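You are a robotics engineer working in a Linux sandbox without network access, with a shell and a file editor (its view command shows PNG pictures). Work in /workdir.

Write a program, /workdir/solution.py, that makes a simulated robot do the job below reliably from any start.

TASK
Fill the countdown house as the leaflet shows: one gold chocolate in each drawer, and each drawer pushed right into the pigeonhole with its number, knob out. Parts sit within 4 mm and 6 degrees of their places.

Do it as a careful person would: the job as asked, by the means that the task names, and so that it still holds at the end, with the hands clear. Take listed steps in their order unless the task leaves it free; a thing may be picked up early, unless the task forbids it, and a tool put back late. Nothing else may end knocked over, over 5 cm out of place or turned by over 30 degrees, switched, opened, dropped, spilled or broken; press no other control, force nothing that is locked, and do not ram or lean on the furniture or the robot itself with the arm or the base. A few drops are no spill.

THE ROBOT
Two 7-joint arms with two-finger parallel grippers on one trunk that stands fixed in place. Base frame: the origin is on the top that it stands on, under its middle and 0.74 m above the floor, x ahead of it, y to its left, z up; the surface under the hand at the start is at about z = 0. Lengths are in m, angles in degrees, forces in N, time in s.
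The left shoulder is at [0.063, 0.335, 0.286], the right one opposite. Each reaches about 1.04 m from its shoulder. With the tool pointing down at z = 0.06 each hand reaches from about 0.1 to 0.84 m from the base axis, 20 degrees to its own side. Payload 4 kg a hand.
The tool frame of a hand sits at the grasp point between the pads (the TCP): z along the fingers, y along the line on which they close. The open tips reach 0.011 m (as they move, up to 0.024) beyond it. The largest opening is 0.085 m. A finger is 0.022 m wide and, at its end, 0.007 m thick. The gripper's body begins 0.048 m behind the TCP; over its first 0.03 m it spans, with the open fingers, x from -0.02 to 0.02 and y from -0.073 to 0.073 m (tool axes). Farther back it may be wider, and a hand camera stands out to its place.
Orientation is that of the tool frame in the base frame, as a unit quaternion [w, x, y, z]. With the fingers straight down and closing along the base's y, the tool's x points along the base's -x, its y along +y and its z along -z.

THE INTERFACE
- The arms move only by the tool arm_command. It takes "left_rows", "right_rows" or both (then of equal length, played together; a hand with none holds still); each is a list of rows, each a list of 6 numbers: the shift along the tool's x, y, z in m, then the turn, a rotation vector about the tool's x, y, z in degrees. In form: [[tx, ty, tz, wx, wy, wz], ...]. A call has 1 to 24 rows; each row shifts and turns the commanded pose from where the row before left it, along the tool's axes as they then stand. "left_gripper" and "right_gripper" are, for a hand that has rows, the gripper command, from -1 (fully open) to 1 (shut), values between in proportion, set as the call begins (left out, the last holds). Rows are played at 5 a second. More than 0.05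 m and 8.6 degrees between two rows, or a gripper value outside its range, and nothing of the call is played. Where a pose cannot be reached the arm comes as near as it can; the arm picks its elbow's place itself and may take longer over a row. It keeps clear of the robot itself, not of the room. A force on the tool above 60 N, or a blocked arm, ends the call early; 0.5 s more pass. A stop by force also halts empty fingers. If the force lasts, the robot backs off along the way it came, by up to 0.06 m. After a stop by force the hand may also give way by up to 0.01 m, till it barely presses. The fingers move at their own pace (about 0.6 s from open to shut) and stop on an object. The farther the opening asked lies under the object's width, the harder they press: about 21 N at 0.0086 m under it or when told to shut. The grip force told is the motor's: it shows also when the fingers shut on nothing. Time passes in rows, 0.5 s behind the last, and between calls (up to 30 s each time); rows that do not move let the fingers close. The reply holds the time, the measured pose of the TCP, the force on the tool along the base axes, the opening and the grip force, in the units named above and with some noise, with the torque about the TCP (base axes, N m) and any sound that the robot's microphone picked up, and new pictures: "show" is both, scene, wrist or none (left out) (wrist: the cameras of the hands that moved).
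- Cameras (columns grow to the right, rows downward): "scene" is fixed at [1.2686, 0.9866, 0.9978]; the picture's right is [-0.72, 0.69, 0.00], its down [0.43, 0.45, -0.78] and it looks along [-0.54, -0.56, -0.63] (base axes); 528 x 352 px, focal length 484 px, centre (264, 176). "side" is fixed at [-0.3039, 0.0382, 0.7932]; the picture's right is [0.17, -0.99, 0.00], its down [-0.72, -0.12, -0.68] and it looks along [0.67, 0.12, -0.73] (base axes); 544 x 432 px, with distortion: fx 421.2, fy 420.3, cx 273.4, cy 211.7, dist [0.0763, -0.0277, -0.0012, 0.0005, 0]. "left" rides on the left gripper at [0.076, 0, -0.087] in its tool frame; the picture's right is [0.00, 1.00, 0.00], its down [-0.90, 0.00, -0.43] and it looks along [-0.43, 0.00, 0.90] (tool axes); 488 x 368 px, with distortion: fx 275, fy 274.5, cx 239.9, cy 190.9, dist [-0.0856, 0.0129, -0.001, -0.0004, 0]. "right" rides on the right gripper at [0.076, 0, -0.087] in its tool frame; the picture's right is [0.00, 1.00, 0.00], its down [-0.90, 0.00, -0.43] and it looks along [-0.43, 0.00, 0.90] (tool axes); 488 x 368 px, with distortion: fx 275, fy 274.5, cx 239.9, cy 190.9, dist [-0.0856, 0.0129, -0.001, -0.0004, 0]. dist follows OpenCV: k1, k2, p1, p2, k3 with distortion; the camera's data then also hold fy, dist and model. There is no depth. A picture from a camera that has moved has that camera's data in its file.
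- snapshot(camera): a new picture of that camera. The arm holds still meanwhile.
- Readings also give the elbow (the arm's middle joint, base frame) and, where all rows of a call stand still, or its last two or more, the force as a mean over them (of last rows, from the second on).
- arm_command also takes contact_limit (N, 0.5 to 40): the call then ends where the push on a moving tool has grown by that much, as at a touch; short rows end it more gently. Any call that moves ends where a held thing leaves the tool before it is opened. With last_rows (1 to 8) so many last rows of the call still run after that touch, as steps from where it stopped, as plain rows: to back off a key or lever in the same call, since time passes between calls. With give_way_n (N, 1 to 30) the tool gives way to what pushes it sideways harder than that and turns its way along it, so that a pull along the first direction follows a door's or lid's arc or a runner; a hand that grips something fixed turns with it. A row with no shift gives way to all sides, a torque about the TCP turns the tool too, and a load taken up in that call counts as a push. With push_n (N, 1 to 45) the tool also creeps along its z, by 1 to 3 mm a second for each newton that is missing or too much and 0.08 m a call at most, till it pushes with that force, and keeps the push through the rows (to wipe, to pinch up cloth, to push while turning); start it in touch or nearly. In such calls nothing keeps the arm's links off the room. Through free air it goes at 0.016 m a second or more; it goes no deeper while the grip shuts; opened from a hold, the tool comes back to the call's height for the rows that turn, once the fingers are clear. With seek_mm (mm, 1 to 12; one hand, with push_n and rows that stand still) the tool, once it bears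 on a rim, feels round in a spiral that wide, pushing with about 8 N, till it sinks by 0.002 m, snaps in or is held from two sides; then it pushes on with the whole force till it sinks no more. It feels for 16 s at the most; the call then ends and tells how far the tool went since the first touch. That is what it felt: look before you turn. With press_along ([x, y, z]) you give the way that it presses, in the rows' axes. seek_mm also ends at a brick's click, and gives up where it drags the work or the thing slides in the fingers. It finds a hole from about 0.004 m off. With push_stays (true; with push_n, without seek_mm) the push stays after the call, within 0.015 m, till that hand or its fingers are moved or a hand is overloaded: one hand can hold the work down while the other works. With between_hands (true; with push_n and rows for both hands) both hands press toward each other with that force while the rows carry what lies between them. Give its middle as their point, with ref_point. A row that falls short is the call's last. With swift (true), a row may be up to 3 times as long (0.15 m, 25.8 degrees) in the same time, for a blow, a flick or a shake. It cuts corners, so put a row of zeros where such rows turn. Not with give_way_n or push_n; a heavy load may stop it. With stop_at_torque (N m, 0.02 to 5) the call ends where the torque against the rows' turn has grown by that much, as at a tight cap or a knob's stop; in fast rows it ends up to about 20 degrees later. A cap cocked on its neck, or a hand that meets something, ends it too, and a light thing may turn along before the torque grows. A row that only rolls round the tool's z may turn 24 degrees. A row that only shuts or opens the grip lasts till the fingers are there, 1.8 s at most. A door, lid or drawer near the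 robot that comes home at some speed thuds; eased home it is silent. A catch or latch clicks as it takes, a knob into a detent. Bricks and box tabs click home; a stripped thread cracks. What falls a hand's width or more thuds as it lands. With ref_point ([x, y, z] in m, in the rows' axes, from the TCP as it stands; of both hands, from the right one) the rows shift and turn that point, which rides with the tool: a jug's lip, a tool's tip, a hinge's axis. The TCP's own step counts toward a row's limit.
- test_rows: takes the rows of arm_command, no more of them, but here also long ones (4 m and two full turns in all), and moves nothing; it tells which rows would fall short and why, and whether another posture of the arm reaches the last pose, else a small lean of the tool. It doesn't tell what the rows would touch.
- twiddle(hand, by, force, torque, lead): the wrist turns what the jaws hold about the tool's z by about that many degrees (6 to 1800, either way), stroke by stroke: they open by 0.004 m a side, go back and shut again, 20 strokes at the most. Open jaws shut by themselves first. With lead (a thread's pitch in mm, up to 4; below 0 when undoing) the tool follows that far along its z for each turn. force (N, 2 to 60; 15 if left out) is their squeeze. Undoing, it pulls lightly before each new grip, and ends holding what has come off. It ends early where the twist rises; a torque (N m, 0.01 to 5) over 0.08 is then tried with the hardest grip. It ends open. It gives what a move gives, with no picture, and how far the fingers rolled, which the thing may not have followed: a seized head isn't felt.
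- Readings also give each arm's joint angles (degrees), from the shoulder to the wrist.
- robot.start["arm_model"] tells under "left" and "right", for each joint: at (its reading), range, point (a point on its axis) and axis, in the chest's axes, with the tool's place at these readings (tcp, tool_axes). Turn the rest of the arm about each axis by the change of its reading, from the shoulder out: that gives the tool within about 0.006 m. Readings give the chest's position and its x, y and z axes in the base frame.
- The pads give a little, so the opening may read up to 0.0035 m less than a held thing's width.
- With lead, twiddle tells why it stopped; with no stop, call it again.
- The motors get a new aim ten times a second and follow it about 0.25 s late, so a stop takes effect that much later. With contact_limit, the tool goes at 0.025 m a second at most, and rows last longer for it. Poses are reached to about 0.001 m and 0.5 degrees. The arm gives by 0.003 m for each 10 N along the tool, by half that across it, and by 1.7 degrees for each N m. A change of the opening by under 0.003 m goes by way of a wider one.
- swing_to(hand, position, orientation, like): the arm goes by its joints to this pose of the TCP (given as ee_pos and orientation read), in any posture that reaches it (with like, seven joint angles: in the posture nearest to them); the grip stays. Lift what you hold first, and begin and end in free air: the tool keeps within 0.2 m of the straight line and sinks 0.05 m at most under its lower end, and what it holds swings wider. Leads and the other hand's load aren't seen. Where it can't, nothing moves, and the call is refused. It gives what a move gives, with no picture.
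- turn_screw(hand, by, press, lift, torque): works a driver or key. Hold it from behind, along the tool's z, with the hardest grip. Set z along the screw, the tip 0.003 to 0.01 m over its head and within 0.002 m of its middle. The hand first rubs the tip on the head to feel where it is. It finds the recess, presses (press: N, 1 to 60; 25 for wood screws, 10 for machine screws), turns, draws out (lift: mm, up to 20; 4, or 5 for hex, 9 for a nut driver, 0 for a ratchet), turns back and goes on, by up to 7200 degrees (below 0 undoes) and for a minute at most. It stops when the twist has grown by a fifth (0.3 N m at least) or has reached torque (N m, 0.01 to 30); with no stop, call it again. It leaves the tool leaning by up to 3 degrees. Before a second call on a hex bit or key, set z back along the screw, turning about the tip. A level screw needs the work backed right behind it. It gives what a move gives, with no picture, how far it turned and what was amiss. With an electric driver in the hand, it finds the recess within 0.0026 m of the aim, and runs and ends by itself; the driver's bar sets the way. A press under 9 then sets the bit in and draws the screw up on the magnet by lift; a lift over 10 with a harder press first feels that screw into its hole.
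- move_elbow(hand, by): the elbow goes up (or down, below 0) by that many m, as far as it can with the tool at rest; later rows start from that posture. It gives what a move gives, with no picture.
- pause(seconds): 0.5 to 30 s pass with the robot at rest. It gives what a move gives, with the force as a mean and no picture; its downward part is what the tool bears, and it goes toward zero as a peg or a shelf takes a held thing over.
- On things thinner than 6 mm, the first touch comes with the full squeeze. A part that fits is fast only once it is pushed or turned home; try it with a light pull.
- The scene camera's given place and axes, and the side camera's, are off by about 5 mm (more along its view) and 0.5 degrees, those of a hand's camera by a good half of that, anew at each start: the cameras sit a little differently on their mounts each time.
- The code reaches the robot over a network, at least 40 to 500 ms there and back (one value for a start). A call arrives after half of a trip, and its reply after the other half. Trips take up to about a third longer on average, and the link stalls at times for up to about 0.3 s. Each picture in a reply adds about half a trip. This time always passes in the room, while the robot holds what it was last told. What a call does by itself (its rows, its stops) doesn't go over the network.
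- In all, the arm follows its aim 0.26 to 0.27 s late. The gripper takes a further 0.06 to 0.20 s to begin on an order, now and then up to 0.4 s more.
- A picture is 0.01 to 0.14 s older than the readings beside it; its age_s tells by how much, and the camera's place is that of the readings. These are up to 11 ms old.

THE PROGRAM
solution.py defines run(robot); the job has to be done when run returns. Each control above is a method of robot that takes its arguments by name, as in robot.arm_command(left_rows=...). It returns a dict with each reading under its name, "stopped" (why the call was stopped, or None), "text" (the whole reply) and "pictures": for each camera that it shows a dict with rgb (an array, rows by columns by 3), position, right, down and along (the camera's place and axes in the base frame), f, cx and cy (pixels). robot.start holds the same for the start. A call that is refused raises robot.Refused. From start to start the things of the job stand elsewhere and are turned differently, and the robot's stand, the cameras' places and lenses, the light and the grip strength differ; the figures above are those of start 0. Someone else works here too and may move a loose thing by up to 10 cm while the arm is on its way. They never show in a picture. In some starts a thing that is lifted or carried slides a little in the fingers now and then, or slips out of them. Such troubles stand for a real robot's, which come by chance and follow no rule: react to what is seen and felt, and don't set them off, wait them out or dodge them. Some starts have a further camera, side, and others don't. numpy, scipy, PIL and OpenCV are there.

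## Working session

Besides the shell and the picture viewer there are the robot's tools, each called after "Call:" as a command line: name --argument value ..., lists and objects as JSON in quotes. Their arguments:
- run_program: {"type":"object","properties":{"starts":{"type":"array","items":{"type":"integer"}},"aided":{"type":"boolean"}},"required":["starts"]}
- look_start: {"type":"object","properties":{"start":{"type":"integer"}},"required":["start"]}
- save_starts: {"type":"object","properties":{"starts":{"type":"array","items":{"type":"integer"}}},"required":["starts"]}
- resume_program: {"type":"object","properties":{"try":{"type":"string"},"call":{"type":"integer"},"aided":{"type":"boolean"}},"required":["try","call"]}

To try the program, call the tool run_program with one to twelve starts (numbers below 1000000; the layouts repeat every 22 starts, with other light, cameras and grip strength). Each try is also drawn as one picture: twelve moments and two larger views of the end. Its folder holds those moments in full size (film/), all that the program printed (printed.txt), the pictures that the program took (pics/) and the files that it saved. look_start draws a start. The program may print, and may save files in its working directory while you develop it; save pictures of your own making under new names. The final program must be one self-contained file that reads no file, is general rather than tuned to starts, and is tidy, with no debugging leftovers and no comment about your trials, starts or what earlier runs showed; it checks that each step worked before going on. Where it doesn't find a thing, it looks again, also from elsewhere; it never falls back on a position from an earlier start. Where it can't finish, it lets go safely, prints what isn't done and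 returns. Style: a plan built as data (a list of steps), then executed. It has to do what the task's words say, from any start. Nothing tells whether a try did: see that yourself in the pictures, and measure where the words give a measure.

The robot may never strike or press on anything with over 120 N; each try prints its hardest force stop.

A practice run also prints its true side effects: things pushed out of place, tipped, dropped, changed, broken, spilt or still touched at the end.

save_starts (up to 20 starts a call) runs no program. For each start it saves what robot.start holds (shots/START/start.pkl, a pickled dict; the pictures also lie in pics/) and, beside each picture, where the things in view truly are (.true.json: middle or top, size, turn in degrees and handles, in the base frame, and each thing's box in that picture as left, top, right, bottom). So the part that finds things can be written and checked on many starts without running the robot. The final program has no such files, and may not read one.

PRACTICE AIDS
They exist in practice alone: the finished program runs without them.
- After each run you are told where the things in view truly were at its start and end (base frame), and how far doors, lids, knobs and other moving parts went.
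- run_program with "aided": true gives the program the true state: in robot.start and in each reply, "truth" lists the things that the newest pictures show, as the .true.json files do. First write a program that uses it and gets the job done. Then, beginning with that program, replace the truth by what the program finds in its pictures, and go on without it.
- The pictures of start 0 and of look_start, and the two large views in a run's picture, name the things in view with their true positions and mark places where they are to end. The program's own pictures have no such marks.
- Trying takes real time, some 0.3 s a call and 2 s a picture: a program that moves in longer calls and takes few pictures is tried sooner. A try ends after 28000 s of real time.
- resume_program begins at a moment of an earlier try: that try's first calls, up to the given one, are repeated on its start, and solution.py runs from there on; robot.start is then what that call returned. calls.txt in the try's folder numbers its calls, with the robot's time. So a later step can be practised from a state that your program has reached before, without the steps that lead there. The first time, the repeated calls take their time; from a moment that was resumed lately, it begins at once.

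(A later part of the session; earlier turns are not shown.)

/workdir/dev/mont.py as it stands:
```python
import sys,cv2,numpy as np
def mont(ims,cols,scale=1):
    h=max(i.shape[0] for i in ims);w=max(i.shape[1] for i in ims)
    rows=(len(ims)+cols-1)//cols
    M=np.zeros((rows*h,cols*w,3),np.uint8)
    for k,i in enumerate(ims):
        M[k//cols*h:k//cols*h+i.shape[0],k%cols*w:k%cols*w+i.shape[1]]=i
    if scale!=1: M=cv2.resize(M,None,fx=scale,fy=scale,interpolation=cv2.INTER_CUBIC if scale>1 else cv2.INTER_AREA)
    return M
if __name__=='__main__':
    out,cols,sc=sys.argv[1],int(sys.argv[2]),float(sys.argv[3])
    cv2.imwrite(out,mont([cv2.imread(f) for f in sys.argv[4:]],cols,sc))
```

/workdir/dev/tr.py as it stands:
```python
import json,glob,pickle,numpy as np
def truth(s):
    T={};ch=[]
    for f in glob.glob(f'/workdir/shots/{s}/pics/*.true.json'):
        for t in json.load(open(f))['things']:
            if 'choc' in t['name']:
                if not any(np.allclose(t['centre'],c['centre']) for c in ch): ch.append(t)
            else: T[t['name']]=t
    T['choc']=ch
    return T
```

```bash
cd /workdir && ls -la . src dev runs && cat src/p1_geometry.py && cat src/p2_things.py
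```

```text
.:
total 40
drwxr-xr-x  8 agent agent 4096 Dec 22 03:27 .
drwxr-xr-x 22 root  root  4096 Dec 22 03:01 ..
drwxr-xr-x  2 agent agent 4096 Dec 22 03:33 dev
drwxr-xr-x  2 agent agent 4096 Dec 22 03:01 pics
drwxr-xr-x  5 agent agent 4096 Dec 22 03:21 runs
drwxr-xr-x 30 agent agent 4096 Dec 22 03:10 shots
-rw-r--r--  1 agent agent 5998 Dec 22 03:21 solution.py
drwxr-xr-x  2 agent agent 4096 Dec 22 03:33 src
drwxr-xr-x  3 agent agent 4096 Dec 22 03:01 start0

dev:
total 4556
drwxr-xr-x 2 agent agent    4096 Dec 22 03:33 .
drwxr-xr-x 8 agent agent    4096 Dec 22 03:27 ..
-rw-r--r-- 1 agent agent 2149875 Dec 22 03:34 a.png
-rw-r--r-- 1 agent agent 1106974 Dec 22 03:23 b.png
-rw-r--r-- 1 agent agent 1334737 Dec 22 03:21 c.png
-rw-r--r-- 1 agent agent    1012 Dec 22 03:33 core.py
-rw-r--r-- 1 agent agent    1697 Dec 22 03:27 core0.py
-rw-r--r-- 1 agent agent    4512 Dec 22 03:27 dims.py
-rw-r--r-- 1 agent agent    1264 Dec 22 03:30 dims2.py
-rw-r--r-- 1 agent agent    1619 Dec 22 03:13 e1.py
-rw-r--r-- 1 agent agent    2791 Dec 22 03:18 e2.py
-rw-r--r-- 1 agent agent    1981 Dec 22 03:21 e3.py
-rw-r--r-- 1 agent agent    4017 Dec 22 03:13 lib0.py
-rw-r--r-- 1 agent agent     593 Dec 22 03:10 mont.py
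-rw-r--r-- 1 agent agent     226 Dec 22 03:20 pm.py
-rw-r--r-- 1 agent agent    1021 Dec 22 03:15 rect.py
-rw-r--r-- 1 agent agent     888 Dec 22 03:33 t1.py
-rw-r--r-- 1 agent agent    1204 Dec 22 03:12 top.py
-rw-r--r-- 1 agent agent     366 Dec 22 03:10 tr.py

runs:
total 20
drwxr-xr-x 5 agent agent 4096 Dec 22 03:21 .
drwxr-xr-x 8 agent agent 4096 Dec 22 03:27 ..
drwxr-xr-x 4 agent agent 4096 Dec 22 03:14 003_start1
drwxr-xr-x 4 agent agent 4096 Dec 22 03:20 004_start1
drwxr-xr-x 4 agent agent 4096 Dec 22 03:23 005_start13

src:
total 44
drwxr-xr-x 2 agent agent  4096 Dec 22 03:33 .
drwxr-xr-x 8 agent agent  4096 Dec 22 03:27 ..
-rw-r--r-- 1 agent agent  3121 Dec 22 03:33 p1_geometry.py
-rw-r--r-- 1 agent agent  9209 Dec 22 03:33 p2_things.py
-rw-r--r-- 1 agent agent 16434 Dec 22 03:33 p3_vision.py
"""Fill the countdown house: a chocolate into each drawer, each drawer into its pigeonhole.

Lengths are in metres and angles in degrees. Poses are 4 x 4 matrices in the base frame.
The house and the drawers have x to the right, y away from their front and z up.
"""
import copy
import itertools

import cv2
import numpy as np
from scipy.spatial.transform import Rotation

MM = 0.001
UP = np.array([0.0, 0.0, 1.0])
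HANDS = ("left", "right")


# ---------------------------------------------------------------- geometry

def turn(x=0.0, y=0.0, z=0.0):
    """The pose that turns by a rotation vector."""
    pose = np.eye(4)
    pose[:3, :3] = cv2.Rodrigues(np.radians([x, y, z], dtype=float))[0]
    return pose


def shift(x=0.0, y=0.0, z=0.0):
    pose = np.eye(4)
    pose[:3, 3] = x, y, z
    return pose


def nudge(six):
    """The pose of a shift in millimetres and a turn in degrees."""
    return shift(*np.asarray(six[:3]) * MM) @ turn(*six[3:])


def on_table(x, y, yaw):
    return shift(x, y) @ turn(z=yaw)


def inverse(pose):
    out = np.eye(4)
    out[:3, :3] = pose[:3, :3].T
    out[:3, 3] = -pose[:3, :3].T @ pose[:3, 3]
    return out


def apply(pose, points):
    return np.asarray(points) @ pose[:3, :3].T + pose[:3, 3]


def yaw_of(pose):
    return np.degrees(np.arctan2(pose[1, 0], pose[0, 0]))


def turn_between(a, b):
    """The rotation vector from pose a to pose b, in a's axes."""
    return Rotation.from_matrix(a[:3, :3].T @ b[:3, :3]).as_rotvec(degrees=True)


def apart(a, b):
    """Distance and angle between two poses."""
    return np.linalg.norm(a[:3, 3] - b[:3, 3]), np.linalg.norm(turn_between(a, b))


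def blend(a, b, part):
    out = a @ turn(*turn_between(a, b) * part)
    out[:3, 3] = a[:3, 3] + (b[:3, 3] - a[:3, 3]) * part
    return out


def wrap(angle):
    return (angle + 180.0) % 360.0 - 180.0


def unit(vectors):
    return vectors / (np.linalg.norm(vectors, axis=-1, keepdims=True) + 1e-12)


class Box:
    """A block given by its ranges in millimetres, in the axes of `frame`."""

    def __init__(self, x, y, z, frame=np.eye(4)):
        ranges = np.array([x, y, z], float) * MM
        self.pose = frame @ shift(*ranges.mean(axis=1))
        self.half = np.abs(ranges[:, 1] - ranges[:, 0]) / 2

    def corners(self):
        return apply(self.pose, self.half * list(itertools.product((-1, 1), repeat=3)))

    def at(self, pose):
        moved = copy.copy(self)
        moved.pose = pose @ self.pose
        return moved

    def distance(self, points):
        over = np.abs(apply(inverse(self.pose), points)) - self.half
        return np.linalg.norm(np.maximum(over, 0), axis=-1) + np.minimum(over.max(axis=-1), 0)

    def hides(self, points, eye):
        back = inverse(self.pose)
        start, way = apply(back, eye), apply(back, points) - apply(back, eye)
        way[np.abs(way) < 1e-9] = 1e-9
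        half = self.half - 0.1 * MM
        one, two = (-half - start) / way, (half - start) / way
        enter, leave = np.minimum(one, two).max(axis=-1), np.maximum(one, two).min(axis=-1)
        return (enter < leave) & (enter < 1) & (leave > 0)


# ---------------------------------------------------------------- the things

# The leaflet's order, which is that of the numbers on drawers and pigeonholes.
COLOURS = ("red", "orange", "yellow", "green", "teal", "blue", "purple", "pink")

# Hue from, hue to, least and most saturation, least brightness.
PAINT = {
    "red": (-7, 12, 0.38, 1, 0.10), "orange": (14, 30, 0.55, 1, 0.15),
    "yellow": (37, 62, 0.48, 1, 0.15), "green": (92, 142, 0.36, 1, 0.06),
    "teal": (156, 196, 0.30, 1, 0.06), "blue": (206, 240, 0.30, 1, 0.07),
    "purple": (252, 304, 0.26, 1, 0.06), "pink": (-42, -2, 0.20, 0.68, 0.22),
    "gold": (27, 54, 0.50, 1, 0.12), "wood": (18, 46, 0.24, 0.80, 0.18),
    "navy": (205, 250, 0.15, 1, 0.04), "white": (-180, 180, 0, 0.22, 0.50),
}


def chain(*corners):
    return list(zip(corners, corners[1:]))


def mirrored(edges):
    return list(edges) + [tuple((-x, y, z) for x, y, z in edge) for edge in edges]


def grid(xs, ys, zs, frame=np.eye(4)):
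    return apply(frame, np.array(list(itertools.product(xs, ys, zs)), float) * MM)


class Shape:
    """A thing's blocks, points along its edges, and points of known paint on its surface."""

    def __init__(self, blocks, edges, spacing, painted):
        self.blocks, self.painted = blocks, painted
        points, ways = [], []
        for a, b in np.array(edges, float) * MM:
            count = max(1, int(np.linalg.norm(b - a) / (spacing * MM)))
            points += [a + (b - a) * (k + 1) / (count + 1) for k in range(count)]
            ways += [unit(b - a)] * count
        self.points, self.ways = np.array(points), np.array(ways)

    def in_sight(self, points, eye):
        return ~np.any([block.hides(points, eye) for block in self.blocks], axis=0)

    def edges(self, eye):
        """The edge points that show from `eye`, and the directions of their edges."""
        seen = self.in_sight(self.points, eye)
        return self.points[seen], self.ways[seen]

    def paints(self, eye):
        return [(paint, points[self.in_sight(points, eye)]) for paint, points in self.painted]

    def at(self, pose):
        return [block.at(pose) for block in self.blocks]


class Chocolate(Shape):
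    """A cylinder with a dome: its only edge is its outline."""

    RADIUS, SHOULDER, HEIGHT = 12 * MM, 11.5 * MM, 21 * MM

    def __init__(self):
        ring = np.array([apply(turn(z=a), (9 * MM, 0, 11 * MM)) for a in range(0, 360, 30)])
        self.blocks, self.painted = [Box((-11, 11), (-11, 11), (0, 21))], [("gold", ring)]

    def edges(self, eye):
        ray = unit(UP * self.SHOULDER - eye)
        across = unit(np.cross(ray, (1.0, 0.01, 0.0)))
        angles = np.radians(np.arange(0, 360, 10))[:, None]
        outward = np.cos(angles) * across + np.sin(angles) * np.cross(ray, across)
        axes = np.array([self.RADIUS, self.RADIUS, self.HEIGHT - self.SHOULDER])
        dome = unit(outward * axes) * axes + UP * self.SHOULDER
        foot = unit(outward * (1, 1, 0)) * self.RADIUS
        return np.where(outward[:, 2:] >= 0, dome, foot), np.cross(ray, outward)

    def paints(self, eye):
        return self.painted


# A drawer's origin is the middle of its front's lower edge.
DRAWER_WIDTH, DRAWER_LENGTH, DRAWER_HEIGHT, DRAWER_FLOOR = 50 * MM, 57 * MM, 42 * MM, 3 * MM
DRAWER_MIDDLE = np.array([0, 28.5, 19]) * MM
KNOB_WIDTH, KNOB_HEIGHT = 14 * MM, 15 * MM


def drawer_shape(colour):
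    blocks = [Box((-25, 25), (0, 3), (0, 42)), Box((-25, 25), (54, 57), (0, 38)),
              Box((-25, -22), (0, 57), (0, 38)), Box((22, 25), (0, 57), (0, 38)),
              Box((-25, 25), (0, 57), (0, 3)), Box((-6.5, 6.5), (-18, 0), (8.5, 21.5))]
    edges = [((-25, y, z), (25, y, z)) for y, z in ((0, 42), (0, 0), (57, 38), (57, 0))]
    edges += [((-22, y, z), (22, y, z)) for y, z in ((3, 42), (54, 38), (54, 3))]
    edges += mirrored(chain((25, 5, 38), (25, 57, 38), (25, 57, 0), (25, 0, 0), (25, 0, 42))
                      + [((22, 5, 38), (22, 54, 38))])
    body = np.vstack([grid((-23.5, 23.5), (8, 22, 36, 50), (38,)),
                      grid((-15, 0, 15), (1.5,), (42,)), grid((-15, 0, 15), (55.5,), (38,)),
                      grid((-25, -22, 22, 25), (9, 29, 48), (9, 30)),
                      grid((-17, 17), (0, 3, 54, 57), (9, 30)),
                      grid((-17, 17), (9, 29, 48), (0,))])
    knob = np.vstack([grid((-3, 3), (-10, -14), (8.5, 21.5)), grid((-3, 3), (-18,), (12, 18)),
                      grid((-6.5, 6.5), (-10, -14), (12, 18))])
    return Shape(blocks, edges, 5, [(colour, body), ("wood", knob)])


# The house's origin is the middle of its plinth's underside.
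HOUSE_FRONT, HOLE_PITCH, HOLE_FLOORS = -50.5, 58, (85, 35)
HOLE_WIDTH, HOLE_HEIGHT = 53, 45


def pigeonhole(colour):
    """Where a drawer sits in the house when it is right in."""
    row, column = divmod(COLOURS.index(colour), 4)
    return shift((column - 1.5) * HOLE_PITCH * MM, HOUSE_FRONT * MM, HOLE_FLOORS[row] * MM)


def house_shape():
    front, back, ridge, slope = HOUSE_FRONT, 15, 218, 0.63
    blocks = [Box((-133, 133), (front - 1, 53), (0, 35)),
              Box((-118.5, 118.5), (front, back), (80, 85)),
              Box((-118.5, 118.5), (front, back), (130, 135)),
              Box((-118.5, 118.5), (back - 5, back), (35, 135)),
              Box((-80, 80), (front, back), (135, 160)), Box((-40, 40), (front, back), (160, 186))]
    edges, roof = [], []
    for wall in np.arange(-2, 3) * HOLE_PITCH:
        blocks.append(Box((wall - 2.5, wall + 2.5), (front, back), (35, 130)))
        edges += [((wall + side, front, z + 2), (wall + side, front, z + HOLE_HEIGHT))
                  for side in (-2.7, 2.7) for z in HOLE_FLOORS]
    for middle in (np.arange(4) - 1.5) * HOLE_PITCH:
        edges += [((middle - 27, front, z), (middle + 27, front, z)) for z in (80, 85, 130, 135)]
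    for side in (-1, 1):
        frame = shift(z=ridge * MM) @ turn(y=side * np.degrees(np.arctan(slope)))
        blocks.append(Box((0, side * 157), (front - 3, back + 3), (-5, 0), frame))
        roof.append(grid(side * np.linspace(10, 147, 7), (front + 4, -17, back - 4), (0,), frame))
    eaves = ridge - 133 * slope
    edges += mirrored(chain((0, front - 3, ridge), (133, front - 3, eaves), (133, back + 3, eaves),
                            (0, back + 3, ridge))
                      + [((0, front - 3, ridge - 6), (130, front - 3, ridge - 6 - 130 * slope))]
                      + chain((0, front - 1, 0), (133, front - 1, 0), (133, front - 1, 35),
                              (133, 53, 35), (0, 53, 35)))
    wood = np.vstack([grid(np.linspace(-120, 120, 7), (front - 1, 53), (10, 25)),
                      grid(np.linspace(-120, 120, 7), (30, 45), (35,)),
                      grid((-133, 133), (-35, 0, 35), (10, 25)),
                      grid((-118.5, 118.5), (-35, 0), (55, 100))])
    gable = np.vstack([grid((-75, 75), (front,), (141, 150)), grid((-45, 45), (front,), (160,)),
                       grid((-20, 20), (front,), (183,))])
    return Shape(blocks, edges, 9, [("red", np.vstack(roof)), ("wood", wood), ("navy", gable)])


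def leaflet_shape():
    lean = turn(x=-30)
    corners = grid((-210, 210), (0,), (0, 297), lean)[[0, 1, 3, 2, 0]] / MM
    margin = np.vstack([grid((-204, 204), (0,), np.linspace(15, 285, 10), lean),
                        grid(np.linspace(-190, 190, 10), (0,), (4, 292), lean)])
    plan = grid(np.linspace(105, 185, 5), (0,), (25, 35), lean)
    blocks = [Box((-210, 210), (0, 25), (12, 297), lean), Box((-210, 210), (20, 184), (0, 25)),
              Box((-210, 210), (90, 184), (0, 140))]
    return Shape(blocks, chain(*corners), 15, [("white", margin), ("red", plan)])


def tray_shape():
    rim = chain((-125, -73, 9), (125, -73, 9), (125, 73, 9), (-125, 73, 9), (-125, -73, 9))
    blocks = [Box((-125, 125), (y, y + 4), (0, 9)) for y in (-73, 69)]
    blocks += [Box((x, x + 4), (-73, 73), (0, 9)) for x in (-125, 121)]
    floor = grid(np.linspace(-110, 110, 5), (-56, 0, 56), (4,))
    return Shape(blocks, rim, 12, [("white", floor)])


TRAY_FLOOR = 4 * MM
CHOCOLATE = Chocolate()
SHAPES = {colour: drawer_shape(colour) for colour in COLOURS}
SHAPES.update(house=house_shape(), leaflet=leaflet_shape(), tray=tray_shape())

# The hand, in its tool frame.
CAMERA_TURN = turn(y=-25.5) @ turn(z=90)
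CAMERA = shift(0.076, 0, -0.0866) @ CAMERA_TURN


def fingertip(opening):
    """How far the fingertips reach beyond the tool point."""
    return np.sqrt(0.057 ** 2 - (opening / 2 - 0.005) ** 2) - 0.0326


def finger_blocks(opening):
    tip, pad = fingertip(opening) / MM, opening / 2 / MM
    ranges = [((-11, 11), (pad, pad + 7), (tip - 37, tip)),
              ((-7.5, 7.5), (pad + 7, pad + 13), (tip - 37, tip - 6)),
              ((-14, 14), (pad, pad + 17), (tip - 50, tip - 37)),
              ((-15, 15), (pad / 2, pad + 31), (tip - 62, tip - 43)),
              ((-18, 18), (0, pad / 2 + 52), (-56, -44)),
              ((-20, 20), (0, pad / 4 + 63), (-92, -56))]
    return [Box(x, (side * y[0], side * y[1]), z) for x, y, z in ranges for side in (-1, 1)]


HAND_BLOCKS = [Box((-58, -30), (-24, 24), (-120, -79)), Box((64, 100), (-17, 17), (-114, -80)),
               Box((30, 82), (-48, 48), (-170, -138))]
```

```bash
cd /workdir && cat src/p3_vision.py && cat dev/core.py dev/t1.py dev/lib0.py
```

```text
# ---------------------------------------------------------------- pictures

def camera_pose(picture):
    pose = shift(*picture["position"])
    axes = np.array([picture["right"], picture["down"], picture["along"]], float).T
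    pose[:3, :3] = Rotation.from_matrix(axes).as_matrix()
    return pose


class View:
    """A picture and its camera. `mount` corrects the camera's given place."""

    def __init__(self, picture, mount=np.eye(4), opening=None):
        self.given = camera_pose(picture)
        self.pose = self.given @ mount
        self.focal = np.array([picture["f"], picture.get("fy", picture["f"])], float)
        self.centre = np.array([picture["cx"], picture["cy"]], float)
        self.lens = np.array(picture.get("dist", np.zeros(5)), float)
        self.image = cv2.GaussianBlur(np.asarray(picture["rgb"], np.float32), (0, 0), 0.6)
        self.hsv = cv2.cvtColor(self.image / 255, cv2.COLOR_RGB2HSV)
        self.cache = {}
        clear = np.zeros(self.image.shape[:2], np.uint8)
        clear[3:-3, 3:-3] = 1
        for block in finger_blocks(opening) if opening is not None else ():
            corners = self.pixels(apply(inverse(CAMERA @ mount), block.corners()))
            outline = cv2.convexHull(corners.round().astype(np.int32))
            cv2.fillConvexPoly(clear, outline, 0)
            cv2.polylines(clear, [outline], True, 0, 9)
        self.clear = clear.astype(np.float32)

    @property
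    def eye(self):
        return self.pose[:3, 3]

    def pixels(self, points):
        """Project points given in the camera's axes."""
        flat = np.clip(points[..., :2] / np.maximum(points[..., 2:], 1e-3), -1.4, 1.4)
        x, y = flat[..., 0], flat[..., 1]
        k1, k2, p1, p2, k3 = self.lens
        r2 = x * x + y * y
        gain = 1 + r2 * (k1 + r2 * (k2 + r2 * k3))
        bent = np.stack([x * gain + 2 * p1 * x * y + p2 * (r2 + 2 * x * x),
                         y * gain + p1 * (r2 + 2 * y * y) + 2 * p2 * x * y], axis=-1)
        return bent * self.focal + self.centre

    def project(self, points):
        return self.pixels(apply(inverse(self.pose), points))

    def at_height(self, pixels, height):
        """Where the rays through these pixels meet a level plane."""
        pixels = (np.reshape(pixels, (-1, 1, 2)) - self.centre) / self.focal
        flat = cv2.undistortPoints(pixels, np.eye(3), self.lens)[:, 0]
        rays = np.c_[flat, np.ones(len(flat))] @ self.pose[:3, :3].T
        return self.eye + rays * ((height - self.eye[2]) / np.minimum(rays[:, 2:], -1e-3))

    def scale(self, point):
        """Pixels per metre at a point."""
        return self.focal[0] / max(apply(inverse(self.pose), point)[2], 0.02)

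    @staticmethod
    def read(image, pixels):
        columns = np.clip(np.rint(pixels[..., 0]), 0, image.shape[1] - 1).astype(int)
        rows = np.clip(np.rint(pixels[..., 1]), 0, image.shape[0] - 1).astype(int)
        return image[rows, columns]

    def shows(self, points, hiders=()):
        """Which of the points lie in the picture, clear of the fingers and of these blocks."""
        seen = self.read(self.clear, self.project(points)) > 0
        for block in hiders:
            seen &= ~block.hides(points, self.eye)
        return seen

    def paint(self, name):
        if name not in self.cache:
            low, high, least, most, light = PAINT[name]
            hue, saturation, value = np.moveaxis(self.hsv, -1, 0)
            mask = ((hue - low) % 360 <= high - low) & (value >= light)
            self.cache[name] = self.clear * (mask & (saturation >= least) & (saturation <= most))
        return self.cache[name]

    def blobs(self, name, height, least, most):
        """Middles of the patches of a paint with an area in this range, largest first."""
        mask = cv2.morphologyEx(self.paint(name), cv2.MORPH_CLOSE, np.ones((3, 3)))
        found = []
        for outline in cv2.findContours(mask.astype(np.uint8), cv2.RETR_EXTERNAL,
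                                        cv2.CHAIN_APPROX_SIMPLE)[0]:
            moments = cv2.moments(cv2.convexHull(outline))
            if moments["m00"] < 12:
                continue
            middle = self.at_height(np.array([moments["m10"], moments["m01"]]) / moments["m00"],
                                    height)[0]
            area = cv2.contourArea(outline) / self.scale(middle) ** 2
            if least <= area <= most and np.linalg.norm(middle[:2]) < 1.15:
                found.append((area, middle))
        return [middle for _, middle in sorted(found, key=lambda blob: -blob[0])]

    def edge_maps(self, blur):
        """How strong an edge is at each pixel, for eight directions of its normal."""
        level = max(0, int(round(2 * np.log2(max(blur, 0.7) / 0.7))))
        if level not in self.cache:
            sigma = 0.7 * 2 ** (level / 2)
            smooth = cv2.GaussianBlur(np.sqrt(self.image + 10), (0, 0), sigma)
            gx, gy = (cv2.Sobel(smooth, cv2.CV_32F, *way) * np.float32((sigma + 0.5) / 8)
                      for way in ((1, 0), (0, 1)))
            xx, xy, yy = (np.einsum("ijk,ijk->ij", a, b) for a, b in ((gx, gx), (gx, gy), (gy, gy)))
            across = [np.sqrt(np.abs(xx * np.cos(a) ** 2 + xy * np.sin(2 * a) + yy * np.sin(a) ** 2),
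                              dtype=np.float32) for a in np.arange(8) * np.pi / 8]
            maps = np.maximum(np.array(across) - np.roll(across, 4, axis=0), 0)
            self.cache[level] = maps / (maps + 0.8) * self.clear
        return self.cache[level]

    def normals(self, points, ways):
        pixels = self.project(points)
        along = unit(self.project(points + ways * MM) - pixels)
        return pixels, along[:, ::-1] * (1, -1)

    def nearest_edges(self, pixels, normals, reach):
        """The offset along each normal to a strong edge close by, and that edge's strength."""
        offsets = np.arange(-reach - 1, reach + 1.01, 0.25)
        profile = 0
        for aside in (-1.5, 0, 1.5):
            line = (pixels + normals[:, ::-1] * (aside, -aside))[:, None]
            line = (line + normals[:, None] * offsets[:, None]).astype(np.float32)
            profile = profile + cv2.remap(self.image, line[..., 0], line[..., 1], cv2.INTER_CUBIC,
                                          borderMode=cv2.BORDER_REPLICATE) / 3
        slope = np.linalg.norm(profile[:, 4:] - profile[:, :-4], axis=-1)
        before, here, after, offsets = slope[:, :-2], slope[:, 1:-1], slope[:, 2:], offsets[3:-3]
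        merit = ((here >= before) & (here > after)) * here * np.exp(-(offsets / reach) ** 2)
        best = np.arange(len(merit)), merit.argmax(axis=1)
        bend = np.minimum(before[best] - 2 * here[best] + after[best], -1e-6)
        found = offsets[best[1]] + 0.125 * np.clip((before[best] - after[best]) / bend, -1, 1)
        return found, here[best] * (merit[best] > 0)


# ---------------------------------------------------------------- fitting shapes to pictures

LEVEL = (20, 20, 0, 0, 0, 20)       # how freely a pose may change, in mm and degrees
FREE = (20, 20, 20, 20, 20, 20)
FAINT = 4.0                         # the weakest edge that counts, in grey levels per pixel


class Sighting:
    """A shape's edge points at a pose, paired with the edges that a picture shows there."""

    def __init__(self, view, shape, pose, reach, hiders=()):
        points, ways = shape.edges(apply(inverse(pose), view.eye))
        seen = view.shows(apply(pose, points), hiders)
        self.view, self.points, self.share = view, points[seen], seen.mean()
        self.pixels = self.normals = np.zeros((0, 2))
        self.offsets = self.weights = np.zeros(0)
        if seen.any():
            self.pixels, self.normals = view.normals(apply(pose, self.points),
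                                                     ways[seen] @ pose[:3, :3].T)
            self.offsets, strength = view.nearest_edges(self.pixels, self.normals, reach)
            self.weights = (strength > FAINT) * np.minimum(strength / 20, 1)

    def misfit(self, pose, camera):
        pixels = self.view.pixels(apply(inverse(camera) @ pose, self.points))
        return (((pixels - self.pixels) * self.normals).sum(axis=1) - self.offsets) * self.weights

    def support(self):
        """The share of the edge points in sight that have an edge right at them."""
        return ((np.abs(self.offsets) < 1.0) & (self.weights > 0)).sum() / max(len(self.points), 8)


def solve(misfit, values, freedom):
    """Robust least squares; `freedom` tells how far from zero each value is likely to be."""
    values, freedom = np.array(values, float), np.array(freedom, float)
    free = np.flatnonzero(freedom)
    errors = misfit(values)
    slopes = np.array([(misfit(values + step) - errors) / 0.01
                       for step in np.eye(len(values))[free] * 0.01]).T
    prior, change = 1 / freedom[free] ** 2, np.zeros(len(free))
    for width in (3.0, 1.5, 0.8, 0.5, 0.5):
        weighted = slopes.T / (1 + ((errors + slopes @ change) / width) ** 2)
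        change = -np.linalg.solve(weighted @ slopes + np.diag(prior),
                                  weighted @ errors + prior * values[free])
    values[free] += change
    return values


def refine(view, shape, pose, freedom=LEVEL, hiders=(), reaches=(3, 2, 1.5, 1.5)):
    """Move a pose till the shape's edges lie on those of the picture."""
    def moved(six):
        return shift(*pose[:3, 3]) @ nudge(six) @ shift(*-pose[:3, 3]) @ pose

    six = np.zeros(6)
    for reach in reaches:
        sighting = Sighting(view, shape, moved(six), reach, hiders)
        if len(sighting.points) < 8:
            break
        six = solve(lambda values: sighting.misfit(moved(values), view.pose), six, freedom)
    return moved(six)


def paint_shares(view, shape, pose, moves, hiders=()):
    """For each paint of a shape and each move of it, the share of its points that have it."""
    shares = []
    for name, points in shape.paints(apply(inverse(pose), view.eye)):
        points = apply(pose, points)
        for block in hiders:
            points = points[~block.hides(points, view.eye)]
        pixels = view.project(points + moves[:, None])
        hits, seen = (view.read(image, pixels).sum(axis=1) for image in (view.paint(name), view.clear))
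        shares.append((hits + 0.4) / (seen + 0.25 * (len(points) - seen) + 1))
    return np.array(shares)


def best_move(view, shape, pose, step, count, hiders=()):
    """Slide a pose over a level grid; the best score and the pose that has it."""
    moves = grid(*[np.arange(-count, count + 1) * step / MM] * 2, (0,))
    points, ways = shape.edges(apply(inverse(pose), view.eye))
    thin = max(1, len(points) // 70)
    points, ways = apply(pose, points[::thin]), ways[::thin] @ pose[:3, :3].T
    normals = view.normals(points, ways)[1]
    way = np.rint(np.arctan2(normals[:, 1], normals[:, 0]) / np.pi * 8).astype(int) % 8
    maps = view.edge_maps(0.45 * step * view.scale(pose[:3, 3]))
    pixels = np.clip(np.rint(view.project(points + moves[:, None])), 0,
                     (maps.shape[2] - 1, maps.shape[1] - 1)).astype(int)
    paints = paint_shares(view, shape, pose, moves, hiders)
    scores = 2 * maps[way, pixels[..., 1], pixels[..., 0]].mean(axis=1) + paints[0]
    scores += 0.3 * paints[1:].sum(axis=0)
    return scores.max(), shift(*moves[scores.argmax()]) @ pose


class Find:
    """A pose of a shape, and how well a picture bears it out."""

    def __init__(self, view, shape, pose, hiders=()):
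        sighting = Sighting(view, shape, pose, 1.5, hiders)
        self.pose, self.share, self.support = pose, sighting.share, sighting.support()
        self.paints = paint_shares(view, shape, pose, np.zeros((1, 3)), hiders)[:, 0]
        self.merit = self.support + 0.5 * self.paints[0] + 0.15 * self.paints[1:].sum()

    def holds(self, support=0.6, share=0.6):
        return self.support >= support and self.share >= share and self.paints[0] >= 0.55


def spun(pose, middle, angle):
    """The pose turned about the upright line through its point `middle`."""
    pivot = apply(pose, middle)
    return shift(*pivot) @ turn(z=angle) @ shift(*-pivot) @ pose


def search(view, shape, poses, middle, step, count, spin, hiders=(), keep=4):
    """The best find near any of these poses, which lie `spin` degrees apart."""
    rough = sorted((best_move(view, shape, pose, step, count, hiders) for pose in poses),
                   key=lambda tried: -tried[0])
    kept = []
    for _, pose in rough:
        if len(kept) < keep and all(apart(pose, other)[1] > 2.5 * spin for other in kept):
            kept.append(pose)
    finds = []
    for pose in kept:
        for part in (0.4, 0.16):
            pose = max((best_move(view, shape, spun(pose, middle, k * part * spin), part * step, 2,
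                                  hiders) for k in (-1, 0, 1)), key=lambda tried: tried[0])[1]
        finds.append(Find(view, shape, refine(view, shape, pose, hiders=hiders), hiders))
    return max(finds, key=lambda find: find.merit)


def all_round(place, middle, spin, rest=np.eye(4), span=360):
    """Poses that put the point `middle` of a thing resting so over a place, at every yaw."""
    x, y, _ = apply(rest, middle)
    return [on_table(*place[:2], yaw) @ shift(-x, -y) @ rest for yaw in np.arange(0, span, spin)]


def best_of(finds, *limits):
    finds = [find for find in finds if find.holds(*limits)]
    return max(finds, key=lambda find: find.merit) if finds else None


# Paint, height and area of a large thing's patch, and the point of it that lies about there.
LANDMARKS = {"house": ("red", 0.17, 0.0035, 0.05, (0, -0.018, 0)),
             "leaflet": ("white", 0.12, 0.03, 0.3, (0, 0.07, 0)),
             "tray": ("white", 0.005, 0.008, 0.06, (0, 0, 0))}


def find_landmark(view, name):
    paint, height, least, most, middle = LANDMARKS[name]
    step, count = (0.016, 9) if name == "leaflet" else (0.011, 7)
    finds = [search(view, SHAPES[name], all_round(place, middle, 8), middle, step, count, 8)
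             for place in view.blobs(paint, height, least, most)[:3]]
    return best_of(finds, 0.5, 0.5)


def resting(rotation):
    """The pose of a drawer that is turned so and touches the table."""
    lowest = min(block.corners()[:, 2].min() for block in SHAPES["red"].at(rotation))
    return shift(z=-lowest) @ rotation


UPRIGHT = [np.eye(4)]
TIPPED = [resting(rotation) for rotation in (turn(y=90), turn(y=-90), turn(x=-90), turn(x=184),
                                             turn(x=131))]


def find_drawer(view, colour, rests=UPRIGHT, hiders=()):
    finds = []
    for place in view.blobs(colour, 0.024, 0.0005, 0.008)[:3]:
        if np.any([block.distance(place) < 0.005 for block in hiders]):
            continue
        for rest in rests:
            finds.append(search(view, SHAPES[colour], all_round(place, DRAWER_MIDDLE, 10, rest),
                                DRAWER_MIDDLE, 0.004, 3, 10, hiders))
    return best_of(finds)


def find_chocolates(view, floor_at, hiders=()):
    """Poses of the chocolates in sight; `floor_at` tells how high the ground is at a place."""
    poses = []
    for place in view.blobs("gold", 0.014, 0.00025, 0.0008):
        pose = shift(*place[:2], floor_at(place))
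        pose = best_move(view, CHOCOLATE, pose, 0.0015, 3)[1]
        find = Find(view, CHOCOLATE, refine(view, CHOCOLATE, pose, (20, 20, 0, 0, 0, 0)), hiders)
        if find.holds(0.7, 0.75):
            poses.append(find.pose)
    return poses


def calibrate(views, seen):
    """The camera's place on its mount, from (view, name, pose) of things seen from several sides."""
    names = sorted({name for _, name, _ in seen})
    start = {name: pose for _, name, pose in seen}
    values = np.zeros(6 + 6 * len(names))
    freedom = (4, 4, 4, 0.5, 0.5, 0.5) + LEVEL * len(names)

    def poses(values):
        return {name: start[name] @ nudge(six) for name, six in zip(names, values[6:].reshape(-1, 6))}

    for view in views:
        view.first = view.pose
    sightings = [(name, Sighting(view, SHAPES[name], pose, 1.5)) for view, name, pose in seen]

    def misfit(values):
        mount, placed = nudge(values[:6]), poses(values)
        return np.concatenate([sighting.misfit(placed[name], sighting.view.given @ mount)
                               for name, sighting in sightings])

    for _ in range(4):
        values = solve(misfit, values, freedom)
    return nudge(values[:6])


import glob as _g,pickle,time,sys
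sys.path.insert(0,'/workdir/dev')
for _f in sorted(_g.glob('/workdir/src/p*.py')): exec(compile(open(_f).read(),_f,'exec'))
from mont import mont
from tr import truth
np.set_printoptions(suppress=True,linewidth=170,precision=2)
def L(run,k): return pickle.load(open(f'/workdir/runs/{run}/p{k:03d}.pkl','rb'))
def tpose(t):
    T=on_table(*t['centre'][:2],t['yaw'])
    return T@shift(y=-.0195) if 'drawer' in t['name'] else T
def draw(v,items,s=2):
    im=cv2.resize(v.image.astype(np.uint8)[...,::-1]*(0.6+0.4*v.clear[...,None]),None,fx=s,fy=s,interpolation=cv2.INTER_CUBIC).clip(0,255).astype(np.uint8)
    for sh,T in items:
        P,W=sh.edges(apply(inverse(T),v.eye))
        for u in v.project(apply(T,P)): cv2.circle(im,tuple(((u+.5)*s-.5).round().astype(int)),1,(255,0,255),-1)
        for nm,P in sh.paints(apply(inverse(T),v.eye))[1:]:
            for u in v.project(apply(T,P)): cv2.circle(im,tuple(((u+.5)*s-.5).round().astype(int)),1,(255,255,0),-1)
    return im
exec(open('/workdir/dev/core.py').read())
ims=[]
for s in list(range(26))+[44,45]:
    T=truth(s);st=pickle.load(open(f'/workdir/shots/{s}/start.pkl','rb'))
    v=View(st['pictures']['scene']);t0=time.time();out=f'{s}:';it=[]
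    for n in LANDMARKS:
        f=find_landmark(v,n)
        if f is None: out+=f' {n} NONE';continue
        out+=f' {n} {f.support:.2f} {f.paints}';it.append((SHAPES[n],f.pose))
        if n=='house': out+=' err %.0fmm %.1f'%tuple(np.array(apart(f.pose,tpose(T['countdown house'])))*[1000,1])
    t1=time.time()
    for c in COLOURS:
        f=find_drawer(v,c)
        if f: it.append((SHAPES[c],f.pose))
        out+=' -' if f is None else ' %.0f/%.0f'%tuple(np.array(apart(f.pose,tpose(T[c+' little drawer'])))*[1000,1])
    print(out,'t %.1f %.1f'%(t1-t0,time.time()-t1));ims.append(draw(v,it,1.5))
cv2.imwrite('a.png',mont([ims[k] for k in(0,8,13,26)],2))
import numpy as np, cv2, pickle, time
from scipy.spatial.transform import Rotation as Rot
def rot(v,deg=True): return Rot.from_rotvec(np.asarray(v,float),degrees=deg).as_matrix()
def q2R(q): return Rot.from_quat([q[1],q[2],q[3],q[0]]).as_matrix()
def R2q(R):
    q=Rot.from_matrix(R).as_quat(); return [float(q[3]),float(q[0]),float(q[1]),float(q[2])]
def tool(az,tilt,roll=0):
    """camera side (tool x) toward azimuth az when vertical; tilt>0: fingers lean toward az (camera on top); tilt<0: camera underneath"""
    R=rot([0,0,az])@np.diag([1.,-1,-1])
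    return R@rot([0,tilt,0])@rot([0,0,roll])
class Kin:
    def __init__(s,start,hand):
        m=start['arm_model'][hand];A=np.array(start['chest axes']).T;c=np.array(start['chest position'])
        s.q0=np.array(m['at']);s.lim=np.array(m['range']);s.pt=np.array(m['point'])@A.T+c
        s.ax=np.array(m['axis'])@A.T;s.ax/=np.linalg.norm(s.ax,axis=1)[:,None]
        s.p=A@np.array(m['tcp'])+c;s.R=A@np.array(m['tool_axes']).T
    def fk(s,q):
        R=np.eye(3);t=np.zeros(3);P=[];W=[]
        for i in range(7):
            P.append(R@s.pt[i]+t);W.append(R@s.ax[i])
            r=cv2.Rodrigues(s.ax[i]*np.radians(q[i]-s.q0[i]))[0]
            t=t+R@(s.pt[i]-r@s.pt[i]);R=R@r
        return R@s.p+t,R@s.R,np.array(P),np.array(W)
    def ik(s,p,R,q,n=100):
        q=np.array(q,float)
        for k in range(n):
            pp,RR,P,W=s.fk(q)
            e=np.r_[p-pp,0.3*cv2.Rodrigues(R@RR.T)[0].ravel()]
            if np.linalg.norm(e)<1e-4: return q
            J=np.r_[np.cross(W,pp-P).T,0.3*W.T]
            dq=np.degrees(J.T@np.linalg.solve(J@J.T+1e-3*np.eye(6),e))
            dq*=min(1,20/np.abs(dq).max())
            q=np.clip(q+dq,s.lim[:,0]+3,s.lim[:,1]-3)
        return None
class Rob:
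    def __init__(s,robot):
        s.r=robot;s.last=robot.start;s.kin={h:Kin(robot.start,h) for h in('left','right')};s.n=0;s.log=[]
    def pose(s,h): return np.array(s.last[h+'_ee_pos']),q2R(s.last[h+'_orientation'])
    def q(s,h): return np.array(s.last[h+'_joint angles'])
    def rows(s,h,p,R,step=0.04,turn=8):
        p0,R0=s.pose(h);w=Rot.from_matrix(R0.T@R).as_rotvec(degrees=True)
        n=int(max(1,np.ceil(np.linalg.norm(p-p0)/step),np.ceil(np.linalg.norm(w)/turn)))
        return [[*map(float,(R0@rot(w*k/n)).T@(p-p0)/n),*map(float,w/n)] for k in range(n)]
    def move(s,h,p,R=None,step=0.04,turn=8,grip=None,**kw):
        p=np.array(p,float)
        if R is None:R=s.pose(h)[1]
        rows=s.rows(h,p,R,step,turn)
        if grip is not None: kw[h+'_gripper']=grip
        for k in range(0,len(rows),24):
            s.last=s.r.arm_command(**{h+'_rows':rows[k:k+24]},**kw)
            if s.last['stopped']: break
        s.rep(h,p,R)
        return s.last
    def rep(s,h,p,R):
        pp,RR=s.pose(h)
        print(h,'t',s.last['time_s'],'err',((pp-p)*1000).round(1),Rot.from_matrix(RR@R.T).as_rotvec(degrees=True).round(2),'q',s.q(h),'F',s.last[h+'_force'],'open',s.last[h+'_opening'],s.last[h+'_grip_force'],s.last['stopped'])
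    def grip(s,h,g,n=1):
        s.last=s.r.arm_command(**{h+'_rows':[[0]*6]*n,h+'_gripper':g});print('grip',g,s.last[h+'_opening'],s.last[h+'_grip_force'],s.last[h+'_force'],s.last['time_s'])
    def swing(s,h,p,R,like=None):
        kw={} if like is None else {'like':[float(x) for x in like]}
        s.last=s.r.swing_to(hand=h,position=[float(x) for x in p],orientation=R2q(R),**kw);s.rep(h,np.array(p),R)
    def snap(s,c,name=None):
        r=s.r.snapshot(camera=c);s.snapr=r
        d=dict(r['pictures'][c]);d['reply']={k:v for k,v in r.items() if k!='pictures'};d['last']={k:v for k,v in s.last.items() if k not in('pictures','arm_model')};d['cam']=c
        pickle.dump(d,open(f'p{s.n:03d}.pkl','wb'));s.n+=1
        return d
CAM=np.array([0.076,0,-0.087]);ALONG=np.array([-0.431,0,0.902])
def view(target,az,pitch,dist):
    """camera looks at target along azimuth az, pitch degrees from straight down, upright picture"""
    R=tool(az,pitch+25.5)
    return np.array(target)-R@ALONG*dist-R@CAM,R
```

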